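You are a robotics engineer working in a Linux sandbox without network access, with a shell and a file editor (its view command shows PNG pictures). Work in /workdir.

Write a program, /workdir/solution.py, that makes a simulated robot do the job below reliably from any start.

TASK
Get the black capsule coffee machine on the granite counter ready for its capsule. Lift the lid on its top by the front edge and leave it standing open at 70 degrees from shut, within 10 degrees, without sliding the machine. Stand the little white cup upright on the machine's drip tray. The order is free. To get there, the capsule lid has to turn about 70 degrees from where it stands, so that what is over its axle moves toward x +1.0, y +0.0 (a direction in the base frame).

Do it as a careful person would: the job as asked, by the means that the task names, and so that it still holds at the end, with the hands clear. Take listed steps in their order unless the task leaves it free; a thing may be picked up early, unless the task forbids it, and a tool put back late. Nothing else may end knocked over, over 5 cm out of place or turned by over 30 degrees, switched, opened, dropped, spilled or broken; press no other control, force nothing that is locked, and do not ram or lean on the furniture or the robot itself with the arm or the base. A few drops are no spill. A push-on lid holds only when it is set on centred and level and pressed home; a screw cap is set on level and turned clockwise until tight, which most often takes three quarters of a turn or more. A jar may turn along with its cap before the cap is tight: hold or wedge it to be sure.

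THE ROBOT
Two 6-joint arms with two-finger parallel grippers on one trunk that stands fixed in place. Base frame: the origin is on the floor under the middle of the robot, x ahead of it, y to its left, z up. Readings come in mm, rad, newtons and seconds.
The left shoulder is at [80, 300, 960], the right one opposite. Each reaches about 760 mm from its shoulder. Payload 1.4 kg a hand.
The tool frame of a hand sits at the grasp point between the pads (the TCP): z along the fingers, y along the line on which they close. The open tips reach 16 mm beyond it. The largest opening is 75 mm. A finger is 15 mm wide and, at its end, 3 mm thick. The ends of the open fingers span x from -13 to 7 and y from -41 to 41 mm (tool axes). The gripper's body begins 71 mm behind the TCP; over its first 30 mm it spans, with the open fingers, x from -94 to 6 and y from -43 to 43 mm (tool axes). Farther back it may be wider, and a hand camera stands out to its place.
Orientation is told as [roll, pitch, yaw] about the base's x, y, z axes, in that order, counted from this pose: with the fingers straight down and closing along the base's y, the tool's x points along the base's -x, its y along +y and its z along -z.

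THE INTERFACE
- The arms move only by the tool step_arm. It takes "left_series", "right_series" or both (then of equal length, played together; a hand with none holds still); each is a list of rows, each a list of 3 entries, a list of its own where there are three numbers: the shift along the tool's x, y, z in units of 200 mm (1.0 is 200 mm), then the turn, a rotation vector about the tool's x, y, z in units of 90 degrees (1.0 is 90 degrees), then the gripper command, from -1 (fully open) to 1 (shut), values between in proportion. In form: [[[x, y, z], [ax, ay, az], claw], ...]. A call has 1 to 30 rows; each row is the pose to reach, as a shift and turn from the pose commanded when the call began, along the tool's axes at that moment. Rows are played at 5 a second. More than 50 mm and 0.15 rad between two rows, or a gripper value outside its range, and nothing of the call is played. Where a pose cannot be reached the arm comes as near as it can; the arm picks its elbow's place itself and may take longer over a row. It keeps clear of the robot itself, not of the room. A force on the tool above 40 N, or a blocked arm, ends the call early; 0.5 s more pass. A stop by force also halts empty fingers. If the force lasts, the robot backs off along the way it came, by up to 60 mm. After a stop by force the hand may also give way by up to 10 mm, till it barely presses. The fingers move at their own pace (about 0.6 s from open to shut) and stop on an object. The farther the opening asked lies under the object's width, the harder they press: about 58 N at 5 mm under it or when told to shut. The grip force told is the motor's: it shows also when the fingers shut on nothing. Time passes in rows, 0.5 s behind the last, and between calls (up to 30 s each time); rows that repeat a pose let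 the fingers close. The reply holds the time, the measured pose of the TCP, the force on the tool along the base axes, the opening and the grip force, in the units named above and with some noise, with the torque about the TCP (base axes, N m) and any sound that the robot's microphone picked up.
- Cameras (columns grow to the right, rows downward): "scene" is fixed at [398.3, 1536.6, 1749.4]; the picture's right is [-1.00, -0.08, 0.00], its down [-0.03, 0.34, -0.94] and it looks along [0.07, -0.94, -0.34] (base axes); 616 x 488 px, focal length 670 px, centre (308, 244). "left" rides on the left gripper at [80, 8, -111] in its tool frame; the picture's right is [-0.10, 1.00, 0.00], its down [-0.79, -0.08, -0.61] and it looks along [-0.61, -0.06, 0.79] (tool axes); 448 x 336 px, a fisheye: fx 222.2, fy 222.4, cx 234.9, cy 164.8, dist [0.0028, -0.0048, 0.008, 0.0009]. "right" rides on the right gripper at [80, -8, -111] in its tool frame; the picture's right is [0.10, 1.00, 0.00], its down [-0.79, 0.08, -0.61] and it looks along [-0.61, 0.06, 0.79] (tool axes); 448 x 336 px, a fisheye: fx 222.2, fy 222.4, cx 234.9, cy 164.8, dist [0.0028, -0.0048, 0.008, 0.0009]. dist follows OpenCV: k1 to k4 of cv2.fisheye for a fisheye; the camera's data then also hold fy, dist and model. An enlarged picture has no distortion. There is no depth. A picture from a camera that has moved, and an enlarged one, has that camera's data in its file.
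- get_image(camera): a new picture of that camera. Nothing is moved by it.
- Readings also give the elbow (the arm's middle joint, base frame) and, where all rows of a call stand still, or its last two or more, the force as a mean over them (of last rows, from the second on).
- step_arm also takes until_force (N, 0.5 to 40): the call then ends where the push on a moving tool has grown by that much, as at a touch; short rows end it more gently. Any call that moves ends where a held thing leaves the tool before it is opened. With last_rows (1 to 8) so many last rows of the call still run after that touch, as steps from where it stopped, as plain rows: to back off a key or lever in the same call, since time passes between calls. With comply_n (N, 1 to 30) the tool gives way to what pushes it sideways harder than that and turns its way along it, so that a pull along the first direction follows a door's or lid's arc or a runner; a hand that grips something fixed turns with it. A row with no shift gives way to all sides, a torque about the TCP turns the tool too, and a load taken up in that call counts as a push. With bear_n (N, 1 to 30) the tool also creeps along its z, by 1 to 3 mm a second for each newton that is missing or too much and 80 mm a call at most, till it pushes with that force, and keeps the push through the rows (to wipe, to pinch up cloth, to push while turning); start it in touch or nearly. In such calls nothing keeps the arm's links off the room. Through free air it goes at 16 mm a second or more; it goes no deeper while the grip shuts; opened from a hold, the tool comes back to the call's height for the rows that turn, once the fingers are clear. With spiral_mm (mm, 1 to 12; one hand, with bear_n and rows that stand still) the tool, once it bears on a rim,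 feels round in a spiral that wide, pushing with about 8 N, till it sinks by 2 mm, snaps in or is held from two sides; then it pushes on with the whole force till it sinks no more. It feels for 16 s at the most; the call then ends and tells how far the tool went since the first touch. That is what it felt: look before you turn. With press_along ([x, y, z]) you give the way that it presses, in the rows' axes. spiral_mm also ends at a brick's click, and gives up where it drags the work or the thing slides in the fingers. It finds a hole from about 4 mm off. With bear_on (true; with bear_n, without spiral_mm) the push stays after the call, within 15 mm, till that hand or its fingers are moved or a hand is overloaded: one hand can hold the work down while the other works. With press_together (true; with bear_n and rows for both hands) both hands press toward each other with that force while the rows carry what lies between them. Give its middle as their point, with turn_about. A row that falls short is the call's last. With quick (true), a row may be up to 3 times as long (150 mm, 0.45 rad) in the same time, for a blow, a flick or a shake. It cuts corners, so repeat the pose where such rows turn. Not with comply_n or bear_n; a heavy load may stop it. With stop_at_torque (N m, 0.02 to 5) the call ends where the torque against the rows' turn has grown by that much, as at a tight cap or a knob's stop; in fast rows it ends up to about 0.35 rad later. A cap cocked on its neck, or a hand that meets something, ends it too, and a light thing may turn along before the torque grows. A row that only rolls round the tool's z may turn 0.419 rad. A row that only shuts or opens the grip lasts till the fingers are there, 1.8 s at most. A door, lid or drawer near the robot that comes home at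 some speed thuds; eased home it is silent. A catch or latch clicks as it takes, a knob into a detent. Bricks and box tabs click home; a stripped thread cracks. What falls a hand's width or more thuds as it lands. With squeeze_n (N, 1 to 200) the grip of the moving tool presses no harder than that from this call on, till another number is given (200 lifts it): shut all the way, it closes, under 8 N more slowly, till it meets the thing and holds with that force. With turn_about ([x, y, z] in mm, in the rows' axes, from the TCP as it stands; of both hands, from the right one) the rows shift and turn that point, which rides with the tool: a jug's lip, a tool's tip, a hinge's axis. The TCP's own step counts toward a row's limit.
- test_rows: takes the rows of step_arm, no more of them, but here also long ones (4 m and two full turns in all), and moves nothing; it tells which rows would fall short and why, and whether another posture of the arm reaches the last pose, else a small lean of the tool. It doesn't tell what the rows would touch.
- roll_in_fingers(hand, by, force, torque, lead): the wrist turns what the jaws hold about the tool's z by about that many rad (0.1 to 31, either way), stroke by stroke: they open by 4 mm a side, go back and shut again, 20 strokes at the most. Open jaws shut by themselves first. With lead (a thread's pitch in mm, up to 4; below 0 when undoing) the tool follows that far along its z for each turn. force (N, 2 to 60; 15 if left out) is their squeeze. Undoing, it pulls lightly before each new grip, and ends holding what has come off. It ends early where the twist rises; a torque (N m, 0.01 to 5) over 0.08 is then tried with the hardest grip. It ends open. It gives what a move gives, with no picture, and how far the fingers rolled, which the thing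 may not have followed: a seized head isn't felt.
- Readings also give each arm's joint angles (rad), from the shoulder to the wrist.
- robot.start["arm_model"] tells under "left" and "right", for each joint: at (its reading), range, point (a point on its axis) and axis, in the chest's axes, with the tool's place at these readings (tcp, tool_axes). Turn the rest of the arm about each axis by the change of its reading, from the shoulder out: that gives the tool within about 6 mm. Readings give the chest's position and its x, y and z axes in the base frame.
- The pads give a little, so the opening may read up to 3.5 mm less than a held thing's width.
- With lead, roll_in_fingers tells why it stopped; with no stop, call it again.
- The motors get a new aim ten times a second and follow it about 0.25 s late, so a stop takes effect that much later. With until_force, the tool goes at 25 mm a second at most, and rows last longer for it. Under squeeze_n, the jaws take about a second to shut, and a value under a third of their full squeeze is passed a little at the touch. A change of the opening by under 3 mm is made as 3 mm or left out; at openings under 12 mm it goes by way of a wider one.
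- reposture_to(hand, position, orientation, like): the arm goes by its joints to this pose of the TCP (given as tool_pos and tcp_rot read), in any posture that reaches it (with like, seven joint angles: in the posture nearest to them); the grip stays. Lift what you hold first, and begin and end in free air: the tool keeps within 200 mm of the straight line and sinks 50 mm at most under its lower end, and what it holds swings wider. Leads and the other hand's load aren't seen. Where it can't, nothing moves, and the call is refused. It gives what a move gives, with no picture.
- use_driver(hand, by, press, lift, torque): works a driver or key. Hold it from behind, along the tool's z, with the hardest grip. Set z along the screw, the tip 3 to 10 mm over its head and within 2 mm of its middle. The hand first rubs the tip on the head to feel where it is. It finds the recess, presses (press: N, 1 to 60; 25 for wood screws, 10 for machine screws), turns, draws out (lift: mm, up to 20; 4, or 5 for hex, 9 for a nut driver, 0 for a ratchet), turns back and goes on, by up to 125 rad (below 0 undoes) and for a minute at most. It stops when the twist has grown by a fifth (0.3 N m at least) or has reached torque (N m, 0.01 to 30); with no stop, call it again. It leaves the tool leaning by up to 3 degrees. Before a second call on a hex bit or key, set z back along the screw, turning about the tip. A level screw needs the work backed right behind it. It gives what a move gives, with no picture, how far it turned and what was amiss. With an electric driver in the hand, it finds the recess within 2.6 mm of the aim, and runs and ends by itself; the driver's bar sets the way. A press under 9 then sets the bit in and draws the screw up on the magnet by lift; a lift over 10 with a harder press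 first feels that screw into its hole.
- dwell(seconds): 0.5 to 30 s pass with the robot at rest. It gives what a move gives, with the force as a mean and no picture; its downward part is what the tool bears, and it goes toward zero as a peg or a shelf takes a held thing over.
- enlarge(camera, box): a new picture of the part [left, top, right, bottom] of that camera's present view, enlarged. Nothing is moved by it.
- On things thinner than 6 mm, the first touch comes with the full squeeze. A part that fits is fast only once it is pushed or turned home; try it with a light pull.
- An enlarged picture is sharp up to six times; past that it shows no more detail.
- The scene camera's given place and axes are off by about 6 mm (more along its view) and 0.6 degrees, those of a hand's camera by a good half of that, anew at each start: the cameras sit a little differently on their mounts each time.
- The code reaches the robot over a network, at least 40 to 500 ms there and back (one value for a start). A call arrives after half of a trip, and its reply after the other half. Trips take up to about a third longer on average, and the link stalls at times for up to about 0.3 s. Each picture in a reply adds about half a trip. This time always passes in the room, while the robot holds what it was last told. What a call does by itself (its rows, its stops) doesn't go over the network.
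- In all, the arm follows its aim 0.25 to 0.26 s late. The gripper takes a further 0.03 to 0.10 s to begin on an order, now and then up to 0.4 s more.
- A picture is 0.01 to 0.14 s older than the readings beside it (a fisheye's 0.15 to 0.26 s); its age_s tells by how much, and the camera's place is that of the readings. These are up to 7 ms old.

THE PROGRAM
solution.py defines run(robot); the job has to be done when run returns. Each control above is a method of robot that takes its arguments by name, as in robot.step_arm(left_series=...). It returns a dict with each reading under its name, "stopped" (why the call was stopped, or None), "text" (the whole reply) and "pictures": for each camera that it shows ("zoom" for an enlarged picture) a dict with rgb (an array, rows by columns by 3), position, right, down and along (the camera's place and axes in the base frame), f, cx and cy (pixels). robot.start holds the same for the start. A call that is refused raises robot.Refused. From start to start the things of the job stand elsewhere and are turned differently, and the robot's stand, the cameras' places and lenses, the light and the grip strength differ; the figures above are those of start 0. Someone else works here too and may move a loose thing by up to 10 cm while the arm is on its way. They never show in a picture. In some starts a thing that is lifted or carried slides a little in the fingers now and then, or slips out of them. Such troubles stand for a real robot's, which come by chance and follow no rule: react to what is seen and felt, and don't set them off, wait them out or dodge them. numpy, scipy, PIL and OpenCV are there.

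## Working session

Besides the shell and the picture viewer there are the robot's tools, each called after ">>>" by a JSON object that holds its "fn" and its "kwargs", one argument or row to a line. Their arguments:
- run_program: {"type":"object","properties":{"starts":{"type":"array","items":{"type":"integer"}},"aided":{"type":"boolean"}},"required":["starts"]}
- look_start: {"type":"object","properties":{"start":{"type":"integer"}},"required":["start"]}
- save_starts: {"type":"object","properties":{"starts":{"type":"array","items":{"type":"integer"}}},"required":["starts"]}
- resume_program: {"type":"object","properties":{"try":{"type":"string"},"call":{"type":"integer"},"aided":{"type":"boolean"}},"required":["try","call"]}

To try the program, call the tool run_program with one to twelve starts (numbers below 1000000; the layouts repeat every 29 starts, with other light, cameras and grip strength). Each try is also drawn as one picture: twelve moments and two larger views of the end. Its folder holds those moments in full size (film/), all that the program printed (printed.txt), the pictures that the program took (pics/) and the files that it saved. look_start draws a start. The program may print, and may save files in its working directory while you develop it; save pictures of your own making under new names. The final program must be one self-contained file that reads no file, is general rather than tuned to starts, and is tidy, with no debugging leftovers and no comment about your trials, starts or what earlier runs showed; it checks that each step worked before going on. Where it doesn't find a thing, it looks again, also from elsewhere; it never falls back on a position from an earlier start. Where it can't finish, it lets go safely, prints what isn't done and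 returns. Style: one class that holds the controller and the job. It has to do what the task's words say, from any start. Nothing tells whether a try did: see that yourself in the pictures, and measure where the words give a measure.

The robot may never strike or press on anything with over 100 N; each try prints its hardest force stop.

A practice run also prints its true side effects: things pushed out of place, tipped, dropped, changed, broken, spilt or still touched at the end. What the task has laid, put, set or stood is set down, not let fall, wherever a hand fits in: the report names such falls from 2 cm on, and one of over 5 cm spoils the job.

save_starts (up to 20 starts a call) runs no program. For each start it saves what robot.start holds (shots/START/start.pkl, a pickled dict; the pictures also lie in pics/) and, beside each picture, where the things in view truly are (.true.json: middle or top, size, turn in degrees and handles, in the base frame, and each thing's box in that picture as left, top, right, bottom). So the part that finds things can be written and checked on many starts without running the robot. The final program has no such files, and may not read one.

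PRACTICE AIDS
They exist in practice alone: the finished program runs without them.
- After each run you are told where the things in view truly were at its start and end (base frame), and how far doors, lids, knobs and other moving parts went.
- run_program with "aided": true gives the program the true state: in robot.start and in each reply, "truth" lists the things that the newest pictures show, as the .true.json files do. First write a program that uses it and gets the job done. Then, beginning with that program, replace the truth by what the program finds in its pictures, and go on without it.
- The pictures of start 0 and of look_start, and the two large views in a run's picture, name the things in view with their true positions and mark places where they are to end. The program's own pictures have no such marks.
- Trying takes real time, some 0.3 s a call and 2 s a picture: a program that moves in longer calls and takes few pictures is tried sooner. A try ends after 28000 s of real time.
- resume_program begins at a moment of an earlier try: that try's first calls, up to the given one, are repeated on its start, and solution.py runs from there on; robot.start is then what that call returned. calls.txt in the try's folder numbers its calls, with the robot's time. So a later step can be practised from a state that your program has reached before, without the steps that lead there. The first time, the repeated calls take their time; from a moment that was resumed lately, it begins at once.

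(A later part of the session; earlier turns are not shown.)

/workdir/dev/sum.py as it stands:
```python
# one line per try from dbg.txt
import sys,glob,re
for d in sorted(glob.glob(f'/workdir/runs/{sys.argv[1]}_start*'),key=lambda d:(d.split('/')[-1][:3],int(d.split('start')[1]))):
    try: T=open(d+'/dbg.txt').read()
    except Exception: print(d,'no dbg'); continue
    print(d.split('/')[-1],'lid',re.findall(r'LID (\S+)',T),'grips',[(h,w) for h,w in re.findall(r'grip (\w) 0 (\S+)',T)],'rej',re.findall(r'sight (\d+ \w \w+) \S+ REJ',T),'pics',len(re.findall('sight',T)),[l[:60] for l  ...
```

>>> {"fn": "run_program", "kwargs": {
  "starts": [41,42,44,45,47,50,53,56,62,65]
}}

```text
start 41: the program ran to its end; ended at 234 s after 140 calls; force stops 0; side effects: none; picture: runs/036_start41/film.png
truly, at the start (base frame, mm): capsule lid middle [608.0, 100.0, 1139.0], turned to -0.0 degrees (shut 0.0, open 75.0); espresso cup middle [517.0, -182.0, 944.0], turned 100.0 degrees; coffee machine drip tray top [557.0, 100.0, 932.0], turned -90.0 degrees; detergent drawer middle [545.0, -315.0, 795.0], slid to 0.0 (shut 0.0, open 150.0); washer program dial middle [476.0, -492.0, 805.0], turned to -0.0 degrees (shut 0.0, open 310.0); mild roast capsule middle [670.0, -200.0, 928.0], turned 0.0 degrees; washer hot wash button middle [484.0, -602.0, 772.0], slid to -0.0 (shut 0.0, open 2.0); capsule coffee machine middle [667.0, 100.0, 1017.0], turned -90.0 degrees; washer fast spin button middle [484.0, -650.0, 772.0], slid to -0.0 (shut 0.0, open 2.0); utensil drawer middle [694.0, 25.0, 784.0], slid to 0.0 (shut 0.0, open 440.0); washer extra rinse button middle [484.0, -698.0, 772.0], slid to -0.0 (shut 0.0, open 2.0); water tank middle [780.0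, 100.0, 1012.0], turned -90.0 degrees
truly, at the end (base frame, mm): capsule lid middle [655.0, 100.0, 1182.0], turned to 69.8 degrees (shut 0.0, open 75.0); espresso cup middle [542.0, 100.0, 960.0], turned 175.0 degrees; coffee machine drip tray top [557.0, 100.0, 932.0], turned -90.0 degrees; espresso button middle [541.0, 136.0, 1102.0], slid to -0.0 (shut 0.0, open 2.0); long coffee button middle [541.0, 64.0, 1102.0], slid to -0.0 (shut 0.0, open 2.0); washer program dial middle [476.0, -492.0, 805.0], turned to -0.0 degrees (shut 0.0, open 310.0); detergent drawer middle [545.0, -315.0, 795.0], slid to 0.0 (shut 0.0, open 150.0); mild roast capsule middle [670.0, -200.0, 928.0], turned 0.0 degrees; capsule coffee machine middle [667.0, 100.0, 1017.0], turned -90.0 degrees
truly, parts that move: capsule lid turns from 0 (shut) to 75 (open) degrees: -0 at the start, -0 to 69.8 on the way, 69.8 at the end; detergent drawer slides from 0 (shut) to 150 (open) mm: 0 at the start, 0 to 0 on the way, 0 at the end; washer program dial turns from 0 (shut) to 310 (open) degrees: -0 at the start, -0 to -0 on the way, -0 at the end; washer hot wash button slides from 0 (shut) to 2 (open) mm: -0 at the start, -0 to -0 on the way, -0 at the end; washer fast spin button slides from 0 (shut) to 2 (open) mm: -0 at the start, -0 to -0 on the way, -0 at the end; utensil drawer slides from 0 (shut) to 440 (open) mm: 0 at the start, 0 to 0 on the way, 0 at the end; washer extra rinse button slides from 0 (shut) to 2 (open) mm: -0 at the start, -0 to -0 on the way, -0 at the end; espresso button slides from 0 (shut) to 2 (open) mm: -0 at the start, -0 to -0 on the way, -0 at the end
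The cup is no longer where it stood.
The lid stands open at 71 degrees.
The cup stands on the drip tray.

start 42: the program ran to its end; ended at 212 s after 141 calls; force stops 0; side effects: none; picture: runs/036_start42/film.png
truly, at the start (base frame, mm): capsule lid middle [608.0, 100.0, 1139.0], turned to -0.0 degrees (shut 0.0, open 75.0); espresso cup middle [555.0, -74.0, 944.0], turned 142.0 degrees; coffee machine drip tray top [557.0, 100.0, 932.0], turned -90.0 degrees; detergent drawer middle [545.0, -315.0, 795.0], slid to 0.0 (shut 0.0, open 150.0); washer program dial middle [476.0, -492.0, 805.0], turned to -0.0 degrees (shut 0.0, open 310.0); espresso button middle [541.0, 136.0, 1102.0], slid to -0.0 (shut 0.0, open 2.0); washer hot wash button middle [484.0, -602.0, 772.0], slid to -0.0 (shut 0.0, open 2.0); long coffee button middle [541.0, 64.0, 1102.0], slid to -0.0 (shut 0.0, open 2.0); capsule coffee machine middle [667.0, 100.0, 1017.0], turned -90.0 degrees; washer fast spin button middle [484.0, -650.0, 772.0], slid to -0.0 (shut 0.0, open 2.0); utensil drawer middle [694.0, 25.0, 784.0], slid to 0.0 (shut 0.0, open 440.0); washer extra rinse button middle [484.0, -698.0, 772.0], slid to -0.0 (shut 0.0, open 2.0); water tank middle [780.0, 100.0, 1012.0], turned -90.0 degrees
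truly, at the end (base frame, mm): capsule lid middle [655.0, 100.0, 1182.0], turned to 69.7 degrees (shut 0.0, open 75.0); espresso cup middle [543.0, 98.0, 960.0], turned 176.0 degrees; coffee machine drip tray top [557.0, 100.0, 932.0], turned -90.0 degrees; espresso button middle [541.0, 136.0, 1102.0], slid to -0.0 (shut 0.0, open 2.0); long coffee button middle [541.0, 64.0, 1102.0], slid to -0.0 (shut 0.0, open 2.0); mild roast capsule middle [670.0, -200.0, 928.0], turned 0.0 degrees; capsule coffee machine middle [667.0, 100.0, 1017.0], turned -90.0 degrees
truly, parts that move: capsule lid turns from 0 (shut) to 75 (open) degrees: -0 at the start, -0 to 69.7 on the way, 69.7 at the end; detergent drawer slides from 0 (shut) to 150 (open) mm: 0 at the start, 0 to 0 on the way, 0 at the end; washer program dial turns from 0 (shut) to 310 (open) degrees: -0 at the start, -0 to -0 on the way, -0 at the end; espresso button slides from 0 (shut) to 2 (open) mm: -0 at the start, -0 to -0 on the way, -0 at the end; washer hot wash button slides from 0 (shut) to 2 (open) mm: -0 at the start, -0 to -0 on the way, -0 at the end; long coffee button slides from 0 (shut) to 2 (open) mm: -0 at the start, -0 to -0 on the way, -0 at the end; washer fast spin button slides from 0 (shut) to 2 (open) mm: -0 at the start, -0 to -0 on the way, -0 at the end; utensil drawer slides from 0 (shut) to 440 (open) mm: 0 at the start, 0 to 0 on the way, 0 at the end
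The cup is no longer where it stood.
The lid stands open at 71 degrees.
The cup stands on the drip tray.

start 44: the program ran to its end; ended at 272 s after 152 calls; force stops 0; side effects: none; picture: runs/036_start44/film.png
truly, at the start (base frame, mm): capsule lid middle [608.0, 100.0, 1139.0], turned to -0.0 degrees (shut 0.0, open 75.0); espresso cup middle [588.0, -82.0, 944.0], turned -96.0 degrees; coffee machine drip tray top [557.0, 100.0, 932.0], turned -90.0 degrees; detergent drawer middle [545.0, -315.0, 795.0], slid to 0.0 (shut 0.0, open 150.0); washer program dial middle [476.0, -492.0, 805.0], turned to -0.0 degrees (shut 0.0, open 310.0); mild roast capsule middle [670.0, -200.0, 928.0], turned 0.0 degrees; washer hot wash button middle [484.0, -602.0, 772.0], slid to -0.0 (shut 0.0, open 2.0); capsule coffee machine middle [667.0, 100.0, 1017.0], turned -90.0 degrees; washer fast spin button middle [484.0, -650.0, 772.0], slid to -0.0 (shut 0.0, open 2.0); utensil drawer middle [694.0, 25.0, 784.0], slid to 0.0 (shut 0.0, open 440.0); washer extra rinse button middle [484.0, -698.0, 772.0], slid to -0.0 (shut 0.0, open 2.0); water tank middle [780.0, 100.0, 1012.0], turned -90.0 degrees
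truly, at the end (base frame, mm): capsule lid middle [656.0, 100.0, 1182.0], turned to 70.7 degrees (shut 0.0, open 75.0); espresso cup middle [559.0, 97.0, 960.0], turned -7.0 degrees; coffee machine drip tray top [557.0, 100.0, 932.0], turned -90.0 degrees; espresso button middle [541.0, 136.0, 1102.0], slid to -0.0 (shut 0.0, open 2.0); long coffee button middle [541.0, 64.0, 1102.0], slid to -0.0 (shut 0.0, open 2.0); mild roast capsule middle [670.0, -200.0, 928.0], turned 0.0 degrees; capsule coffee machine middle [667.0, 100.0, 1017.0], turned -90.0 degrees
truly, parts that move: capsule lid turns from 0 (shut) to 75 (open) degrees: -0 at the start, -0 to 70.7 on the way, 70.7 at the end; detergent drawer slides from 0 (shut) to 150 (open) mm: 0 at the start, 0 to 0 on the way, 0 at the end; washer program dial turns from 0 (shut) to 310 (open) degrees: -0 at the start, -0 to -0 on the way, -0 at the end; washer hot wash button slides from 0 (shut) to 2 (open) mm: -0 at the start, -0 to -0 on the way, -0 at the end; washer fast spin button slides from 0 (shut) to 2 (open) mm: -0 at the start, -0 to -0 on the way, -0 at the end; utensil drawer slides from 0 (shut) to 440 (open) mm: 0 at the start, 0 to 0 on the way, 0 at the end; washer extra rinse button slides from 0 (shut) to 2 (open) mm: -0 at the start, -0 to -0 on the way, -0 at the end; espresso button slides from 0 (shut) to 2 (open) mm: -0 at the start, -0 to -0 on the way, -0 at the end
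The cup is no longer where it stood.
The lid stands open at 71 degrees.
The cup stands on the drip tray.

start 45: the program ran to its end; ended at 244 s after 139 calls; force stops 0; side effects: none; picture: runs/036_start45/film.png
truly, at the start (base frame, mm): capsule lid middle [608.0, 100.0, 1139.0], turned to -0.0 degrees (shut 0.0, open 75.0); espresso cup middle [548.0, -114.0, 944.0], turned -104.0 degrees; coffee machine drip tray top [557.0, 100.0, 932.0], turned -90.0 degrees; detergent drawer middle [545.0, -315.0, 795.0], slid to 0.0 (shut 0.0, open 150.0); washer program dial middle [476.0, -492.0, 805.0], turned to -0.0 degrees (shut 0.0, open 310.0); mild roast capsule middle [670.0, -200.0, 928.0], turned 0.0 degrees; washer hot wash button middle [484.0, -602.0, 772.0], slid to -0.0 (shut 0.0, open 2.0); capsule coffee machine middle [667.0, 100.0, 1017.0], turned -90.0 degrees; washer fast spin button middle [484.0, -650.0, 772.0], slid to -0.0 (shut 0.0, open 2.0); utensil drawer middle [694.0, 25.0, 784.0], slid to 0.0 (shut 0.0, open 440.0); washer extra rinse button middle [484.0, -698.0, 772.0], slid to -0.0 (shut 0.0, open 2.0); water tank middle [780.0, 100.0, 1012.0], turned -90.0 degrees
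truly, at the end (base frame, mm): capsule lid middle [655.0, 100.0, 1182.0], turned to 70.4 degrees (shut 0.0, open 75.0); espresso cup middle [560.0, 95.0, 960.0], turned -10.0 degrees; coffee machine drip tray top [557.0, 100.0, 932.0], turned -90.0 degrees; espresso button middle [541.0, 136.0, 1102.0], slid to -0.0 (shut 0.0, open 2.0); long coffee button middle [541.0, 64.0, 1102.0], slid to -0.0 (shut 0.0, open 2.0); mild roast capsule middle [670.0, -200.0, 928.0], turned 0.0 degrees; capsule coffee machine middle [667.0, 100.0, 1017.0], turned -90.0 degrees
truly, parts that move: capsule lid turns from 0 (shut) to 75 (open) degrees: -0 at the start, -0 to 70.4 on the way, 70.4 at the end; detergent drawer slides from 0 (shut) to 150 (open) mm: 0 at the start, 0 to 0 on the way, 0 at the end; washer program dial turns from 0 (shut) to 310 (open) degrees: -0 at the start, -0 to -0 on the way, -0 at the end; washer hot wash button slides from 0 (shut) to 2 (open) mm: -0 at the start, -0 to -0 on the way, -0 at the end; washer fast spin button slides from 0 (shut) to 2 (open) mm: -0 at the start, -0 to -0 on the way, -0 at the end; utensil drawer slides from 0 (shut) to 440 (open) mm: 0 at the start, 0 to 0 on the way, 0 at the end; washer extra rinse button slides from 0 (shut) to 2 (open) mm: -0 at the start, -0 to -0 on the way, -0 at the end; espresso button slides from 0 (shut) to 2 (open) mm: -0 at the start, -0 to -0 on the way, -0 at the end
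The lid stands open at 71 degrees.
The cup stands on the drip tray.

start 47: the program ran to its end; ended at 182 s after 109 calls; force stops 0; side effects: none; picture: runs/036_start47/film.png
truly, at the start (base frame, mm): capsule lid middle [608.0, 150.0, 1139.0], turned to -0.0 degrees (shut 0.0, open 75.0); espresso cup middle [525.0, -169.0, 944.0], turned -178.0 degrees; coffee machine drip tray top [557.0, 150.0, 932.0], turned -90.0 degrees; detergent drawer middle [545.0, -265.0, 795.0], slid to 0.0 (shut 0.0, open 150.0); washer program dial middle [476.0, -442.0, 805.0], turned to -0.0 degrees (shut 0.0, open 310.0); washer hot wash button middle [484.0, -552.0, 772.0], slid to -0.0 (shut 0.0, open 2.0); mild roast capsule middle [670.0, -150.0, 928.0], turned 0.0 degrees; capsule coffee machine middle [667.0, 150.0, 1017.0], turned -90.0 degrees; washer fast spin button middle [484.0, -600.0, 772.0], slid to -0.0 (shut 0.0, open 2.0); washer extra rinse button middle [484.0, -648.0, 772.0], slid to -0.0 (shut 0.0, open 2.0); utensil drawer middle [694.0, 75.0, 784.0], slid to 0.0 (shut 0.0, open 440.0); water tank middle [780.0, 150.0, 1012.0], turned -90.0 degrees; washer power button middle [484.0, -712.0, 830.0], slid to -0.0 (shut 0.0, open 2.0); washer start button middle [484.0, -712.0, 785.0], slid to -0.0 (shut 0.0, open 2.0); washer door middle [483.0, -457.0, 475.0], turned to 0.0 degrees (shut 0.0, open 120.0)
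truly, at the end (base frame, mm): capsule lid middle [654.0, 150.0, 1182.0], turned to 68.5 degrees (shut 0.0, open 75.0); espresso cup middle [547.0, 152.0, 960.0], turned 171.0 degrees; coffee machine drip tray top [557.0, 149.0, 932.0], turned -90.0 degrees; espresso button middle [541.0, 185.0, 1102.0], slid to -0.0 (shut 0.0, open 2.0); long coffee button middle [542.0, 113.0, 1102.0], slid to -0.0 (shut 0.0, open 2.0); capsule coffee machine middle [667.0, 150.0, 1017.0], turned -90.0 degrees; mild roast capsule middle [670.0, -150.0, 928.0], turned 0.0 degrees
truly, parts that move: capsule lid turns from 0 (shut) to 75 (open) degrees: -0 at the start, -0 to 68.5 on the way, 68.5 at the end; detergent drawer slides from 0 (shut) to 150 (open) mm: 0 at the start, 0 to 0 on the way, 0 at the end; washer program dial turns from 0 (shut) to 310 (open) degrees: -0 at the start, -0 to -0 on the way, -0 at the end; washer hot wash button slides from 0 (shut) to 2 (open) mm: -0 at the start, -0 to -0 on the way, -0 at the end; washer fast spin button slides from 0 (shut) to 2 (open) mm: -0 at the start, -0 to -0 on the way, -0 at the end; washer extra rinse button slides from 0 (shut) to 2 (open) mm: -0 at the start, -0 to -0 on the way, -0 at the end; utensil drawer slides from 0 (shut) to 440 (open) mm: 0 at the start, 0 to 0 on the way, 0 at the end; washer power button slides from 0 (shut) to 2 (open) mm: -0 at the start, -0 to -0 on the way, -0 at the end
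The lid stands open at 69 degrees.
The cup stands on the drip tray.

start 50: the program ran to its end; ended at 240 s after 137 calls; force stops 0; side effects: none; picture: runs/036_start50/film.png
truly, at the start (base frame, mm): capsule lid middle [608.0, 100.0, 1139.0], turned to -0.0 degrees (shut 0.0, open 75.0); espresso cup middle [670.0, -114.0, 944.0], turned -52.0 degrees; coffee machine drip tray top [557.0, 100.0, 932.0], turned -90.0 degrees; detergent drawer middle [545.0, -315.0, 795.0], slid to 0.0 (shut 0.0, open 150.0); washer program dial middle [476.0, -492.0, 805.0], turned to -0.0 degrees (shut 0.0, open 310.0); mild roast capsule middle [670.0, -200.0, 928.0], turned 0.0 degrees; espresso button middle [541.0, 136.0, 1102.0], slid to -0.0 (shut 0.0, open 2.0); washer hot wash button middle [484.0, -602.0, 772.0], slid to -0.0 (shut 0.0, open 2.0); long coffee button middle [541.0, 64.0, 1102.0], slid to -0.0 (shut 0.0, open 2.0); capsule coffee machine middle [667.0, 100.0, 1017.0], turned -90.0 degrees; washer fast spin button middle [484.0, -650.0, 772.0], slid to -0.0 (shut 0.0, open 2.0); utensil drawer middle [694.0, 25.0, 784.0], slid to 0.0 (shut 0.0, open 440.0); washer extra rinse button middle [484.0, -698.0, 772.0], slid to -0.0 (shut 0.0, open 2.0); water tank middle [780.0, 100.0, 1012.0], turned -90.0 degrees
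truly, at the end (base frame, mm): capsule lid middle [655.0, 100.0, 1182.0], turned to 70.4 degrees (shut 0.0, open 75.0); espresso cup middle [561.0, 95.0, 960.0], turned -10.0 degrees; coffee machine drip tray top [557.0, 99.0, 932.0], turned -90.0 degrees; espresso button middle [541.0, 135.0, 1102.0], slid to -0.0 (shut 0.0, open 2.0); long coffee button middle [541.0, 63.0, 1102.0], slid to -0.0 (shut 0.0, open 2.0); mild roast capsule middle [670.0, -200.0, 928.0], turned 0.0 degrees; capsule coffee machine middle [667.0, 100.0, 1017.0], turned -90.0 degrees
truly, parts that move: capsule lid turns from 0 (shut) to 75 (open) degrees: -0 at the start, -0 to 70.4 on the way, 70.4 at the end; detergent drawer slides from 0 (shut) to 150 (open) mm: 0 at the start, 0 to 0 on the way, 0 at the end; washer program dial turns from 0 (shut) to 310 (open) degrees: -0 at the start, -0 to -0 on the way, -0 at the end; espresso button slides from 0 (shut) to 2 (open) mm: -0 at the start, -0 to -0 on the way, -0 at the end; washer hot wash button slides from 0 (shut) to 2 (open) mm: -0 at the start, -0 to -0 on the way, -0 at the end; long coffee button slides from 0 (shut) to 2 (open) mm: -0 at the start, -0 to -0 on the way, -0 at the end; washer fast spin button slides from 0 (shut) to 2 (open) mm: -0 at the start, -0 to -0 on the way, -0 at the end; utensil drawer slides from 0 (shut) to 440 (open) mm: 0 at the start, 0 to 0 on the way, 0 at the end
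The left arm stopped early: out of reach
The lid stands open at 71 degrees.
The cup stands on the drip tray.

start 53: the program ran to its end; ended at 238 s after 136 calls; force stops 0; side effects: none; picture: runs/036_start53/film.png
truly, at the start (base frame, mm): capsule lid middle [608.0, 100.0, 1139.0], turned to -0.0 degrees (shut 0.0, open 75.0); espresso cup middle [622.0, -65.0, 944.0], turned 33.0 degrees; coffee machine drip tray top [557.0, 100.0, 932.0], turned -90.0 degrees; detergent drawer middle [545.0, -315.0, 795.0], slid to 0.0 (shut 0.0, open 150.0); washer program dial middle [476.0, -492.0, 805.0], turned to -0.0 degrees (shut 0.0, open 310.0); mild roast capsule middle [670.0, -200.0, 928.0], turned 0.0 degrees; espresso button middle [541.0, 136.0, 1102.0], slid to -0.0 (shut 0.0, open 2.0); washer hot wash button middle [484.0, -602.0, 772.0], slid to -0.0 (shut 0.0, open 2.0); long coffee button middle [541.0, 64.0, 1102.0], slid to -0.0 (shut 0.0, open 2.0); capsule coffee machine middle [667.0, 100.0, 1017.0], turned -90.0 degrees; washer fast spin button middle [484.0, -650.0, 772.0], slid to -0.0 (shut 0.0, open 2.0); utensil drawer middle [694.0, 25.0, 784.0], slid to 0.0 (shut 0.0, open 440.0); washer extra rinse button middle [484.0, -698.0, 772.0], slid to -0.0 (shut 0.0, open 2.0); water tank middle [780.0, 100.0, 1012.0], turned -90.0 degrees
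truly, at the end (base frame, mm): capsule lid middle [654.0, 100.0, 1182.0], turned to 69.0 degrees (shut 0.0, open 75.0); espresso cup middle [563.0, 96.0, 960.0], turned -7.0 degrees; coffee machine drip tray top [557.0, 100.0, 932.0], turned -90.0 degrees; espresso button middle [541.0, 135.0, 1102.0], slid to -0.0 (shut 0.0, open 2.0); long coffee button middle [541.0, 63.0, 1102.0], slid to -0.0 (shut 0.0, open 2.0); mild roast capsule middle [670.0, -200.0, 928.0], turned 0.0 degrees; capsule coffee machine middle [667.0, 100.0, 1017.0], turned -90.0 degrees
truly, parts that move: capsule lid turns from 0 (shut) to 75 (open) degrees: -0 at the start, -0 to 69 on the way, 69 at the end; detergent drawer slides from 0 (shut) to 150 (open) mm: 0 at the start, 0 to 0 on the way, 0 at the end; washer program dial turns from 0 (shut) to 310 (open) degrees: -0 at the start, -0 to -0 on the way, -0 at the end; espresso button slides from 0 (shut) to 2 (open) mm: -0 at the start, -0 to -0 on the way, -0 at the end; washer hot wash button slides from 0 (shut) to 2 (open) mm: -0 at the start, -0 to -0 on the way, -0 at the end; long coffee button slides from 0 (shut) to 2 (open) mm: -0 at the start, -0 to -0 on the way, -0 at the end; washer fast spin button slides from 0 (shut) to 2 (open) mm: -0 at the start, -0 to -0 on the way, -0 at the end; utensil drawer slides from 0 (shut) to 440 (open) mm: 0 at the start, 0 to 0 on the way, 0 at the end
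The cup has slid 12 mm down in the fingers.
The fingers have no firm hold on the cup.
The lid stands open at 70 degrees.
The cup stands on the drip tray.

start 56: the program ran to its end; ended at 237 s after 136 calls; force stops 0; side effects: none; picture: runs/036_start56/film.png
truly, at the start (base frame, mm): capsule lid middle [608.0, 100.0, 1139.0], turned to -0.0 degrees (shut 0.0, open 75.0); espresso cup middle [642.0, -36.0, 944.0], turned 146.0 degrees; coffee machine drip tray top [557.0, 100.0, 932.0], turned -90.0 degrees; detergent drawer middle [545.0, -315.0, 795.0], slid to 0.0 (shut 0.0, open 150.0); washer program dial middle [476.0, -492.0, 805.0], turned to -0.0 degrees (shut 0.0, open 310.0); mild roast capsule middle [670.0, -200.0, 928.0], turned 0.0 degrees; washer hot wash button middle [484.0, -602.0, 772.0], slid to -0.0 (shut 0.0, open 2.0); capsule coffee machine middle [667.0, 100.0, 1017.0], turned -90.0 degrees; washer fast spin button middle [484.0, -650.0, 772.0], slid to -0.0 (shut 0.0, open 2.0); utensil drawer middle [694.0, 25.0, 784.0], slid to 0.0 (shut 0.0, open 440.0); washer extra rinse button middle [484.0, -698.0, 772.0], slid to -0.0 (shut 0.0, open 2.0); water tank middle [780.0, 100.0, 1012.0], turned -90.0 degrees
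truly, at the end (base frame, mm): capsule lid middle [654.0, 100.0, 1182.0], turned to 68.7 degrees (shut 0.0, open 75.0); espresso cup middle [545.0, 96.0, 960.0], turned 170.0 degrees; coffee machine drip tray top [558.0, 99.0, 932.0], turned -90.0 degrees; espresso button middle [542.0, 135.0, 1102.0], slid to -0.0 (shut 0.0, open 2.0); long coffee button middle [542.0, 63.0, 1102.0], slid to -0.0 (shut 0.0, open 2.0); mild roast capsule middle [670.0, -200.0, 928.0], turned 0.0 degrees; capsule coffee machine middle [667.0, 100.0, 1017.0], turned -90.0 degrees
truly, parts that move: capsule lid turns from 0 (shut) to 75 (open) degrees: -0 at the start, -0 to 68.7 on the way, 68.7 at the end; detergent drawer slides from 0 (shut) to 150 (open) mm: 0 at the start, 0 to 0 on the way, 0 at the end; washer program dial turns from 0 (shut) to 310 (open) degrees: -0 at the start, -0 to -0 on the way, -0 at the end; washer hot wash button slides from 0 (shut) to 2 (open) mm: -0 at the start, -0 to -0 on the way, -0 at the end; washer fast spin button slides from 0 (shut) to 2 (open) mm: -0 at the start, -0 to -0 on the way, -0 at the end; utensil drawer slides from 0 (shut) to 440 (open) mm: 0 at the start, 0 to 0 on the way, 0 at the end; washer extra rinse button slides from 0 (shut) to 2 (open) mm: -0 at the start, -0 to -0 on the way, -0 at the end; espresso button slides from 0 (shut) to 2 (open) mm: -0 at the start, -0 to -0 on the way, -0 at the end
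The lid stands open at 69 degrees.
The cup stands on the drip tray.

start 62: the program ran to its end; ended at 261 s after 132 calls; force stops 0; side effects: none; picture: runs/036_start62/film.png
truly, at the start (base frame, mm): capsule lid middle [608.0, 100.0, 1139.0], turned to -0.0 degrees (shut 0.0, open 75.0); espresso cup middle [600.0, -51.0, 944.0], turned -58.0 degrees; coffee machine drip tray top [557.0, 100.0, 932.0], turned -90.0 degrees; detergent drawer middle [545.0, -315.0, 795.0], slid to 0.0 (shut 0.0, open 150.0); washer program dial middle [476.0, -492.0, 805.0], turned to -0.0 degrees (shut 0.0, open 310.0); mild roast capsule middle [670.0, -200.0, 928.0], turned 0.0 degrees; espresso button middle [541.0, 136.0, 1102.0], slid to -0.0 (shut 0.0, open 2.0); washer hot wash button middle [484.0, -602.0, 772.0], slid to -0.0 (shut 0.0, open 2.0); long coffee button middle [541.0, 64.0, 1102.0], slid to -0.0 (shut 0.0, open 2.0); capsule coffee machine middle [667.0, 100.0, 1017.0], turned -90.0 degrees; washer fast spin button middle [484.0, -650.0, 772.0], slid to -0.0 (shut 0.0, open 2.0); utensil drawer middle [694.0, 25.0, 784.0], slid to 0.0 (shut 0.0, open 440.0); washer extra rinse button middle [484.0, -698.0, 772.0], slid to -0.0 (shut 0.0, open 2.0)
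truly, at the end (base frame, mm): capsule lid middle [654.0, 100.0, 1182.0], turned to 69.3 degrees (shut 0.0, open 75.0); espresso cup middle [560.0, 100.0, 960.0], turned 3.0 degrees; coffee machine drip tray top [557.0, 100.0, 932.0], turned -90.0 degrees; espresso button middle [541.0, 136.0, 1102.0], slid to -0.0 (shut 0.0, open 2.0); long coffee button middle [541.0, 64.0, 1102.0], slid to -0.0 (shut 0.0, open 2.0); mild roast capsule middle [670.0, -200.0, 928.0], turned 0.0 degrees; capsule coffee machine middle [667.0, 100.0, 1017.0], turned -90.0 degrees
truly, parts that move: capsule lid turns from 0 (shut) to 75 (open) degrees: -0 at the start, -0 to 69.3 on the way, 69.3 at the end; detergent drawer slides from 0 (shut) to 150 (open) mm: 0 at the start, 0 to 0 on the way, 0 at the end; washer program dial turns from 0 (shut) to 310 (open) degrees: -0 at the start, -0 to -0 on the way, -0 at the end; espresso button slides from 0 (shut) to 2 (open) mm: -0 at the start, -0 to -0 on the way, -0 at the end; washer hot wash button slides from 0 (shut) to 2 (open) mm: -0 at the start, -0 to -0 on the way, -0 at the end; long coffee button slides from 0 (shut) to 2 (open) mm: -0 at the start, -0 to -0 on the way, -0 at the end; washer fast spin button slides from 0 (shut) to 2 (open) mm: -0 at the start, -0 to -0 on the way, -0 at the end; utensil drawer slides from 0 (shut) to 440 (open) mm: 0 at the start, 0 to 0 on the way, 0 at the end
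The lid stands open at 70 degrees.
The cup stands on the drip tray.

start 65: the program ran to its end; ended at 199 s after 126 calls; force stops 0; side effects: none; picture: runs/036_start65/film.png
truly, at the start (base frame, mm): capsule lid middle [608.0, 200.0, 1139.0], turned to -0.0 degrees (shut 0.0, open 75.0); espresso cup middle [513.0, -77.0, 944.0], turned -43.0 degrees; coffee machine drip tray top [557.0, 200.0, 932.0], turned -90.0 degrees; washer program dial middle [476.0, -392.0, 805.0], turned to -0.0 degrees (shut 0.0, open 310.0); detergent drawer middle [545.0, -215.0, 795.0], slid to 0.0 (shut 0.0, open 150.0); washer hot wash button middle [484.0, -502.0, 772.0], slid to -0.0 (shut 0.0, open 2.0); espresso button middle [541.0, 236.0, 1102.0], slid to -0.0 (shut 0.0, open 2.0); washer fast spin button middle [484.0, -550.0, 772.0], slid to -0.0 (shut 0.0, open 2.0); long coffee button middle [541.0, 164.0, 1102.0], slid to -0.0 (shut 0.0, open 2.0); capsule coffee machine middle [667.0, 200.0, 1017.0], turned -90.0 degrees; washer extra rinse button middle [484.0, -598.0, 772.0], slid to -0.0 (shut 0.0, open 2.0); mild roast capsule middle [670.0, -100.0, 928.0], turned 0.0 degrees; utensil drawer middle [694.0, 125.0, 784.0], slid to 0.0 (shut 0.0, open 440.0); washer power button middle [484.0, -662.0, 830.0], slid to -0.0 (shut 0.0, open 2.0); washer start button middle [484.0, -662.0, 785.0], slid to -0.0 (shut 0.0, open 2.0); water tank middle [780.0, 200.0, 1012.0], turned -90.0 degrees
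truly, at the end (base frame, mm): capsule lid middle [654.0, 199.0, 1182.0], turned to 67.9 degrees (shut 0.0, open 75.0); espresso cup middle [564.0, 193.0, 960.0], turned -28.0 degrees; coffee machine drip tray top [559.0, 199.0, 932.0], turned -90.0 degrees; espresso button middle [542.0, 235.0, 1102.0], slid to -0.0 (shut 0.0, open 2.0); long coffee button middle [543.0, 163.0, 1102.0], slid to -0.0 (shut 0.0, open 2.0); washer program dial middle [476.0, -392.0, 805.0], turned to -0.0 degrees (shut 0.0, open 310.0); capsule coffee machine middle [668.0, 199.0, 1017.0], turned -90.0 degrees; detergent drawer middle [545.0, -215.0, 795.0], slid to 0.0 (shut 0.0, open 150.0); mild roast capsule middle [670.0, -100.0, 928.0], turned 0.0 degrees; water tank middle [781.0, 200.0, 1012.0], turned -90.0 degrees
truly, parts that move: capsule lid turns from 0 (shut) to 75 (open) degrees: -0 at the start, -0 to 67.9 on the way, 67.9 at the end; washer program dial turns from 0 (shut) to 310 (open) degrees: -0 at the start, -0 to -0 on the way, -0 at the end; detergent drawer slides from 0 (shut) to 150 (open) mm: 0 at the start, 0 to 0 on the way, 0 at the end; washer hot wash button slides from 0 (shut) to 2 (open) mm: -0 at the start, -0 to -0 on the way, -0 at the end; espresso button slides from 0 (shut) to 2 (open) mm: -0 at the start, -0 to -0 on the way, -0 at the end; washer fast spin button slides from 0 (shut) to 2 (open) mm: -0 at the start, -0 to -0 on the way, -0 at the end; long coffee button slides from 0 (shut) to 2 (open) mm: -0 at the start, -0 to -0 on the way, -0 at the end; washer extra rinse button slides from 0 (shut) to 2 (open) mm: -0 at the start, -0 to -0 on the way, -0 at the end
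The lid stands open at 69 degrees.
The cup stands on the drip tray.
```

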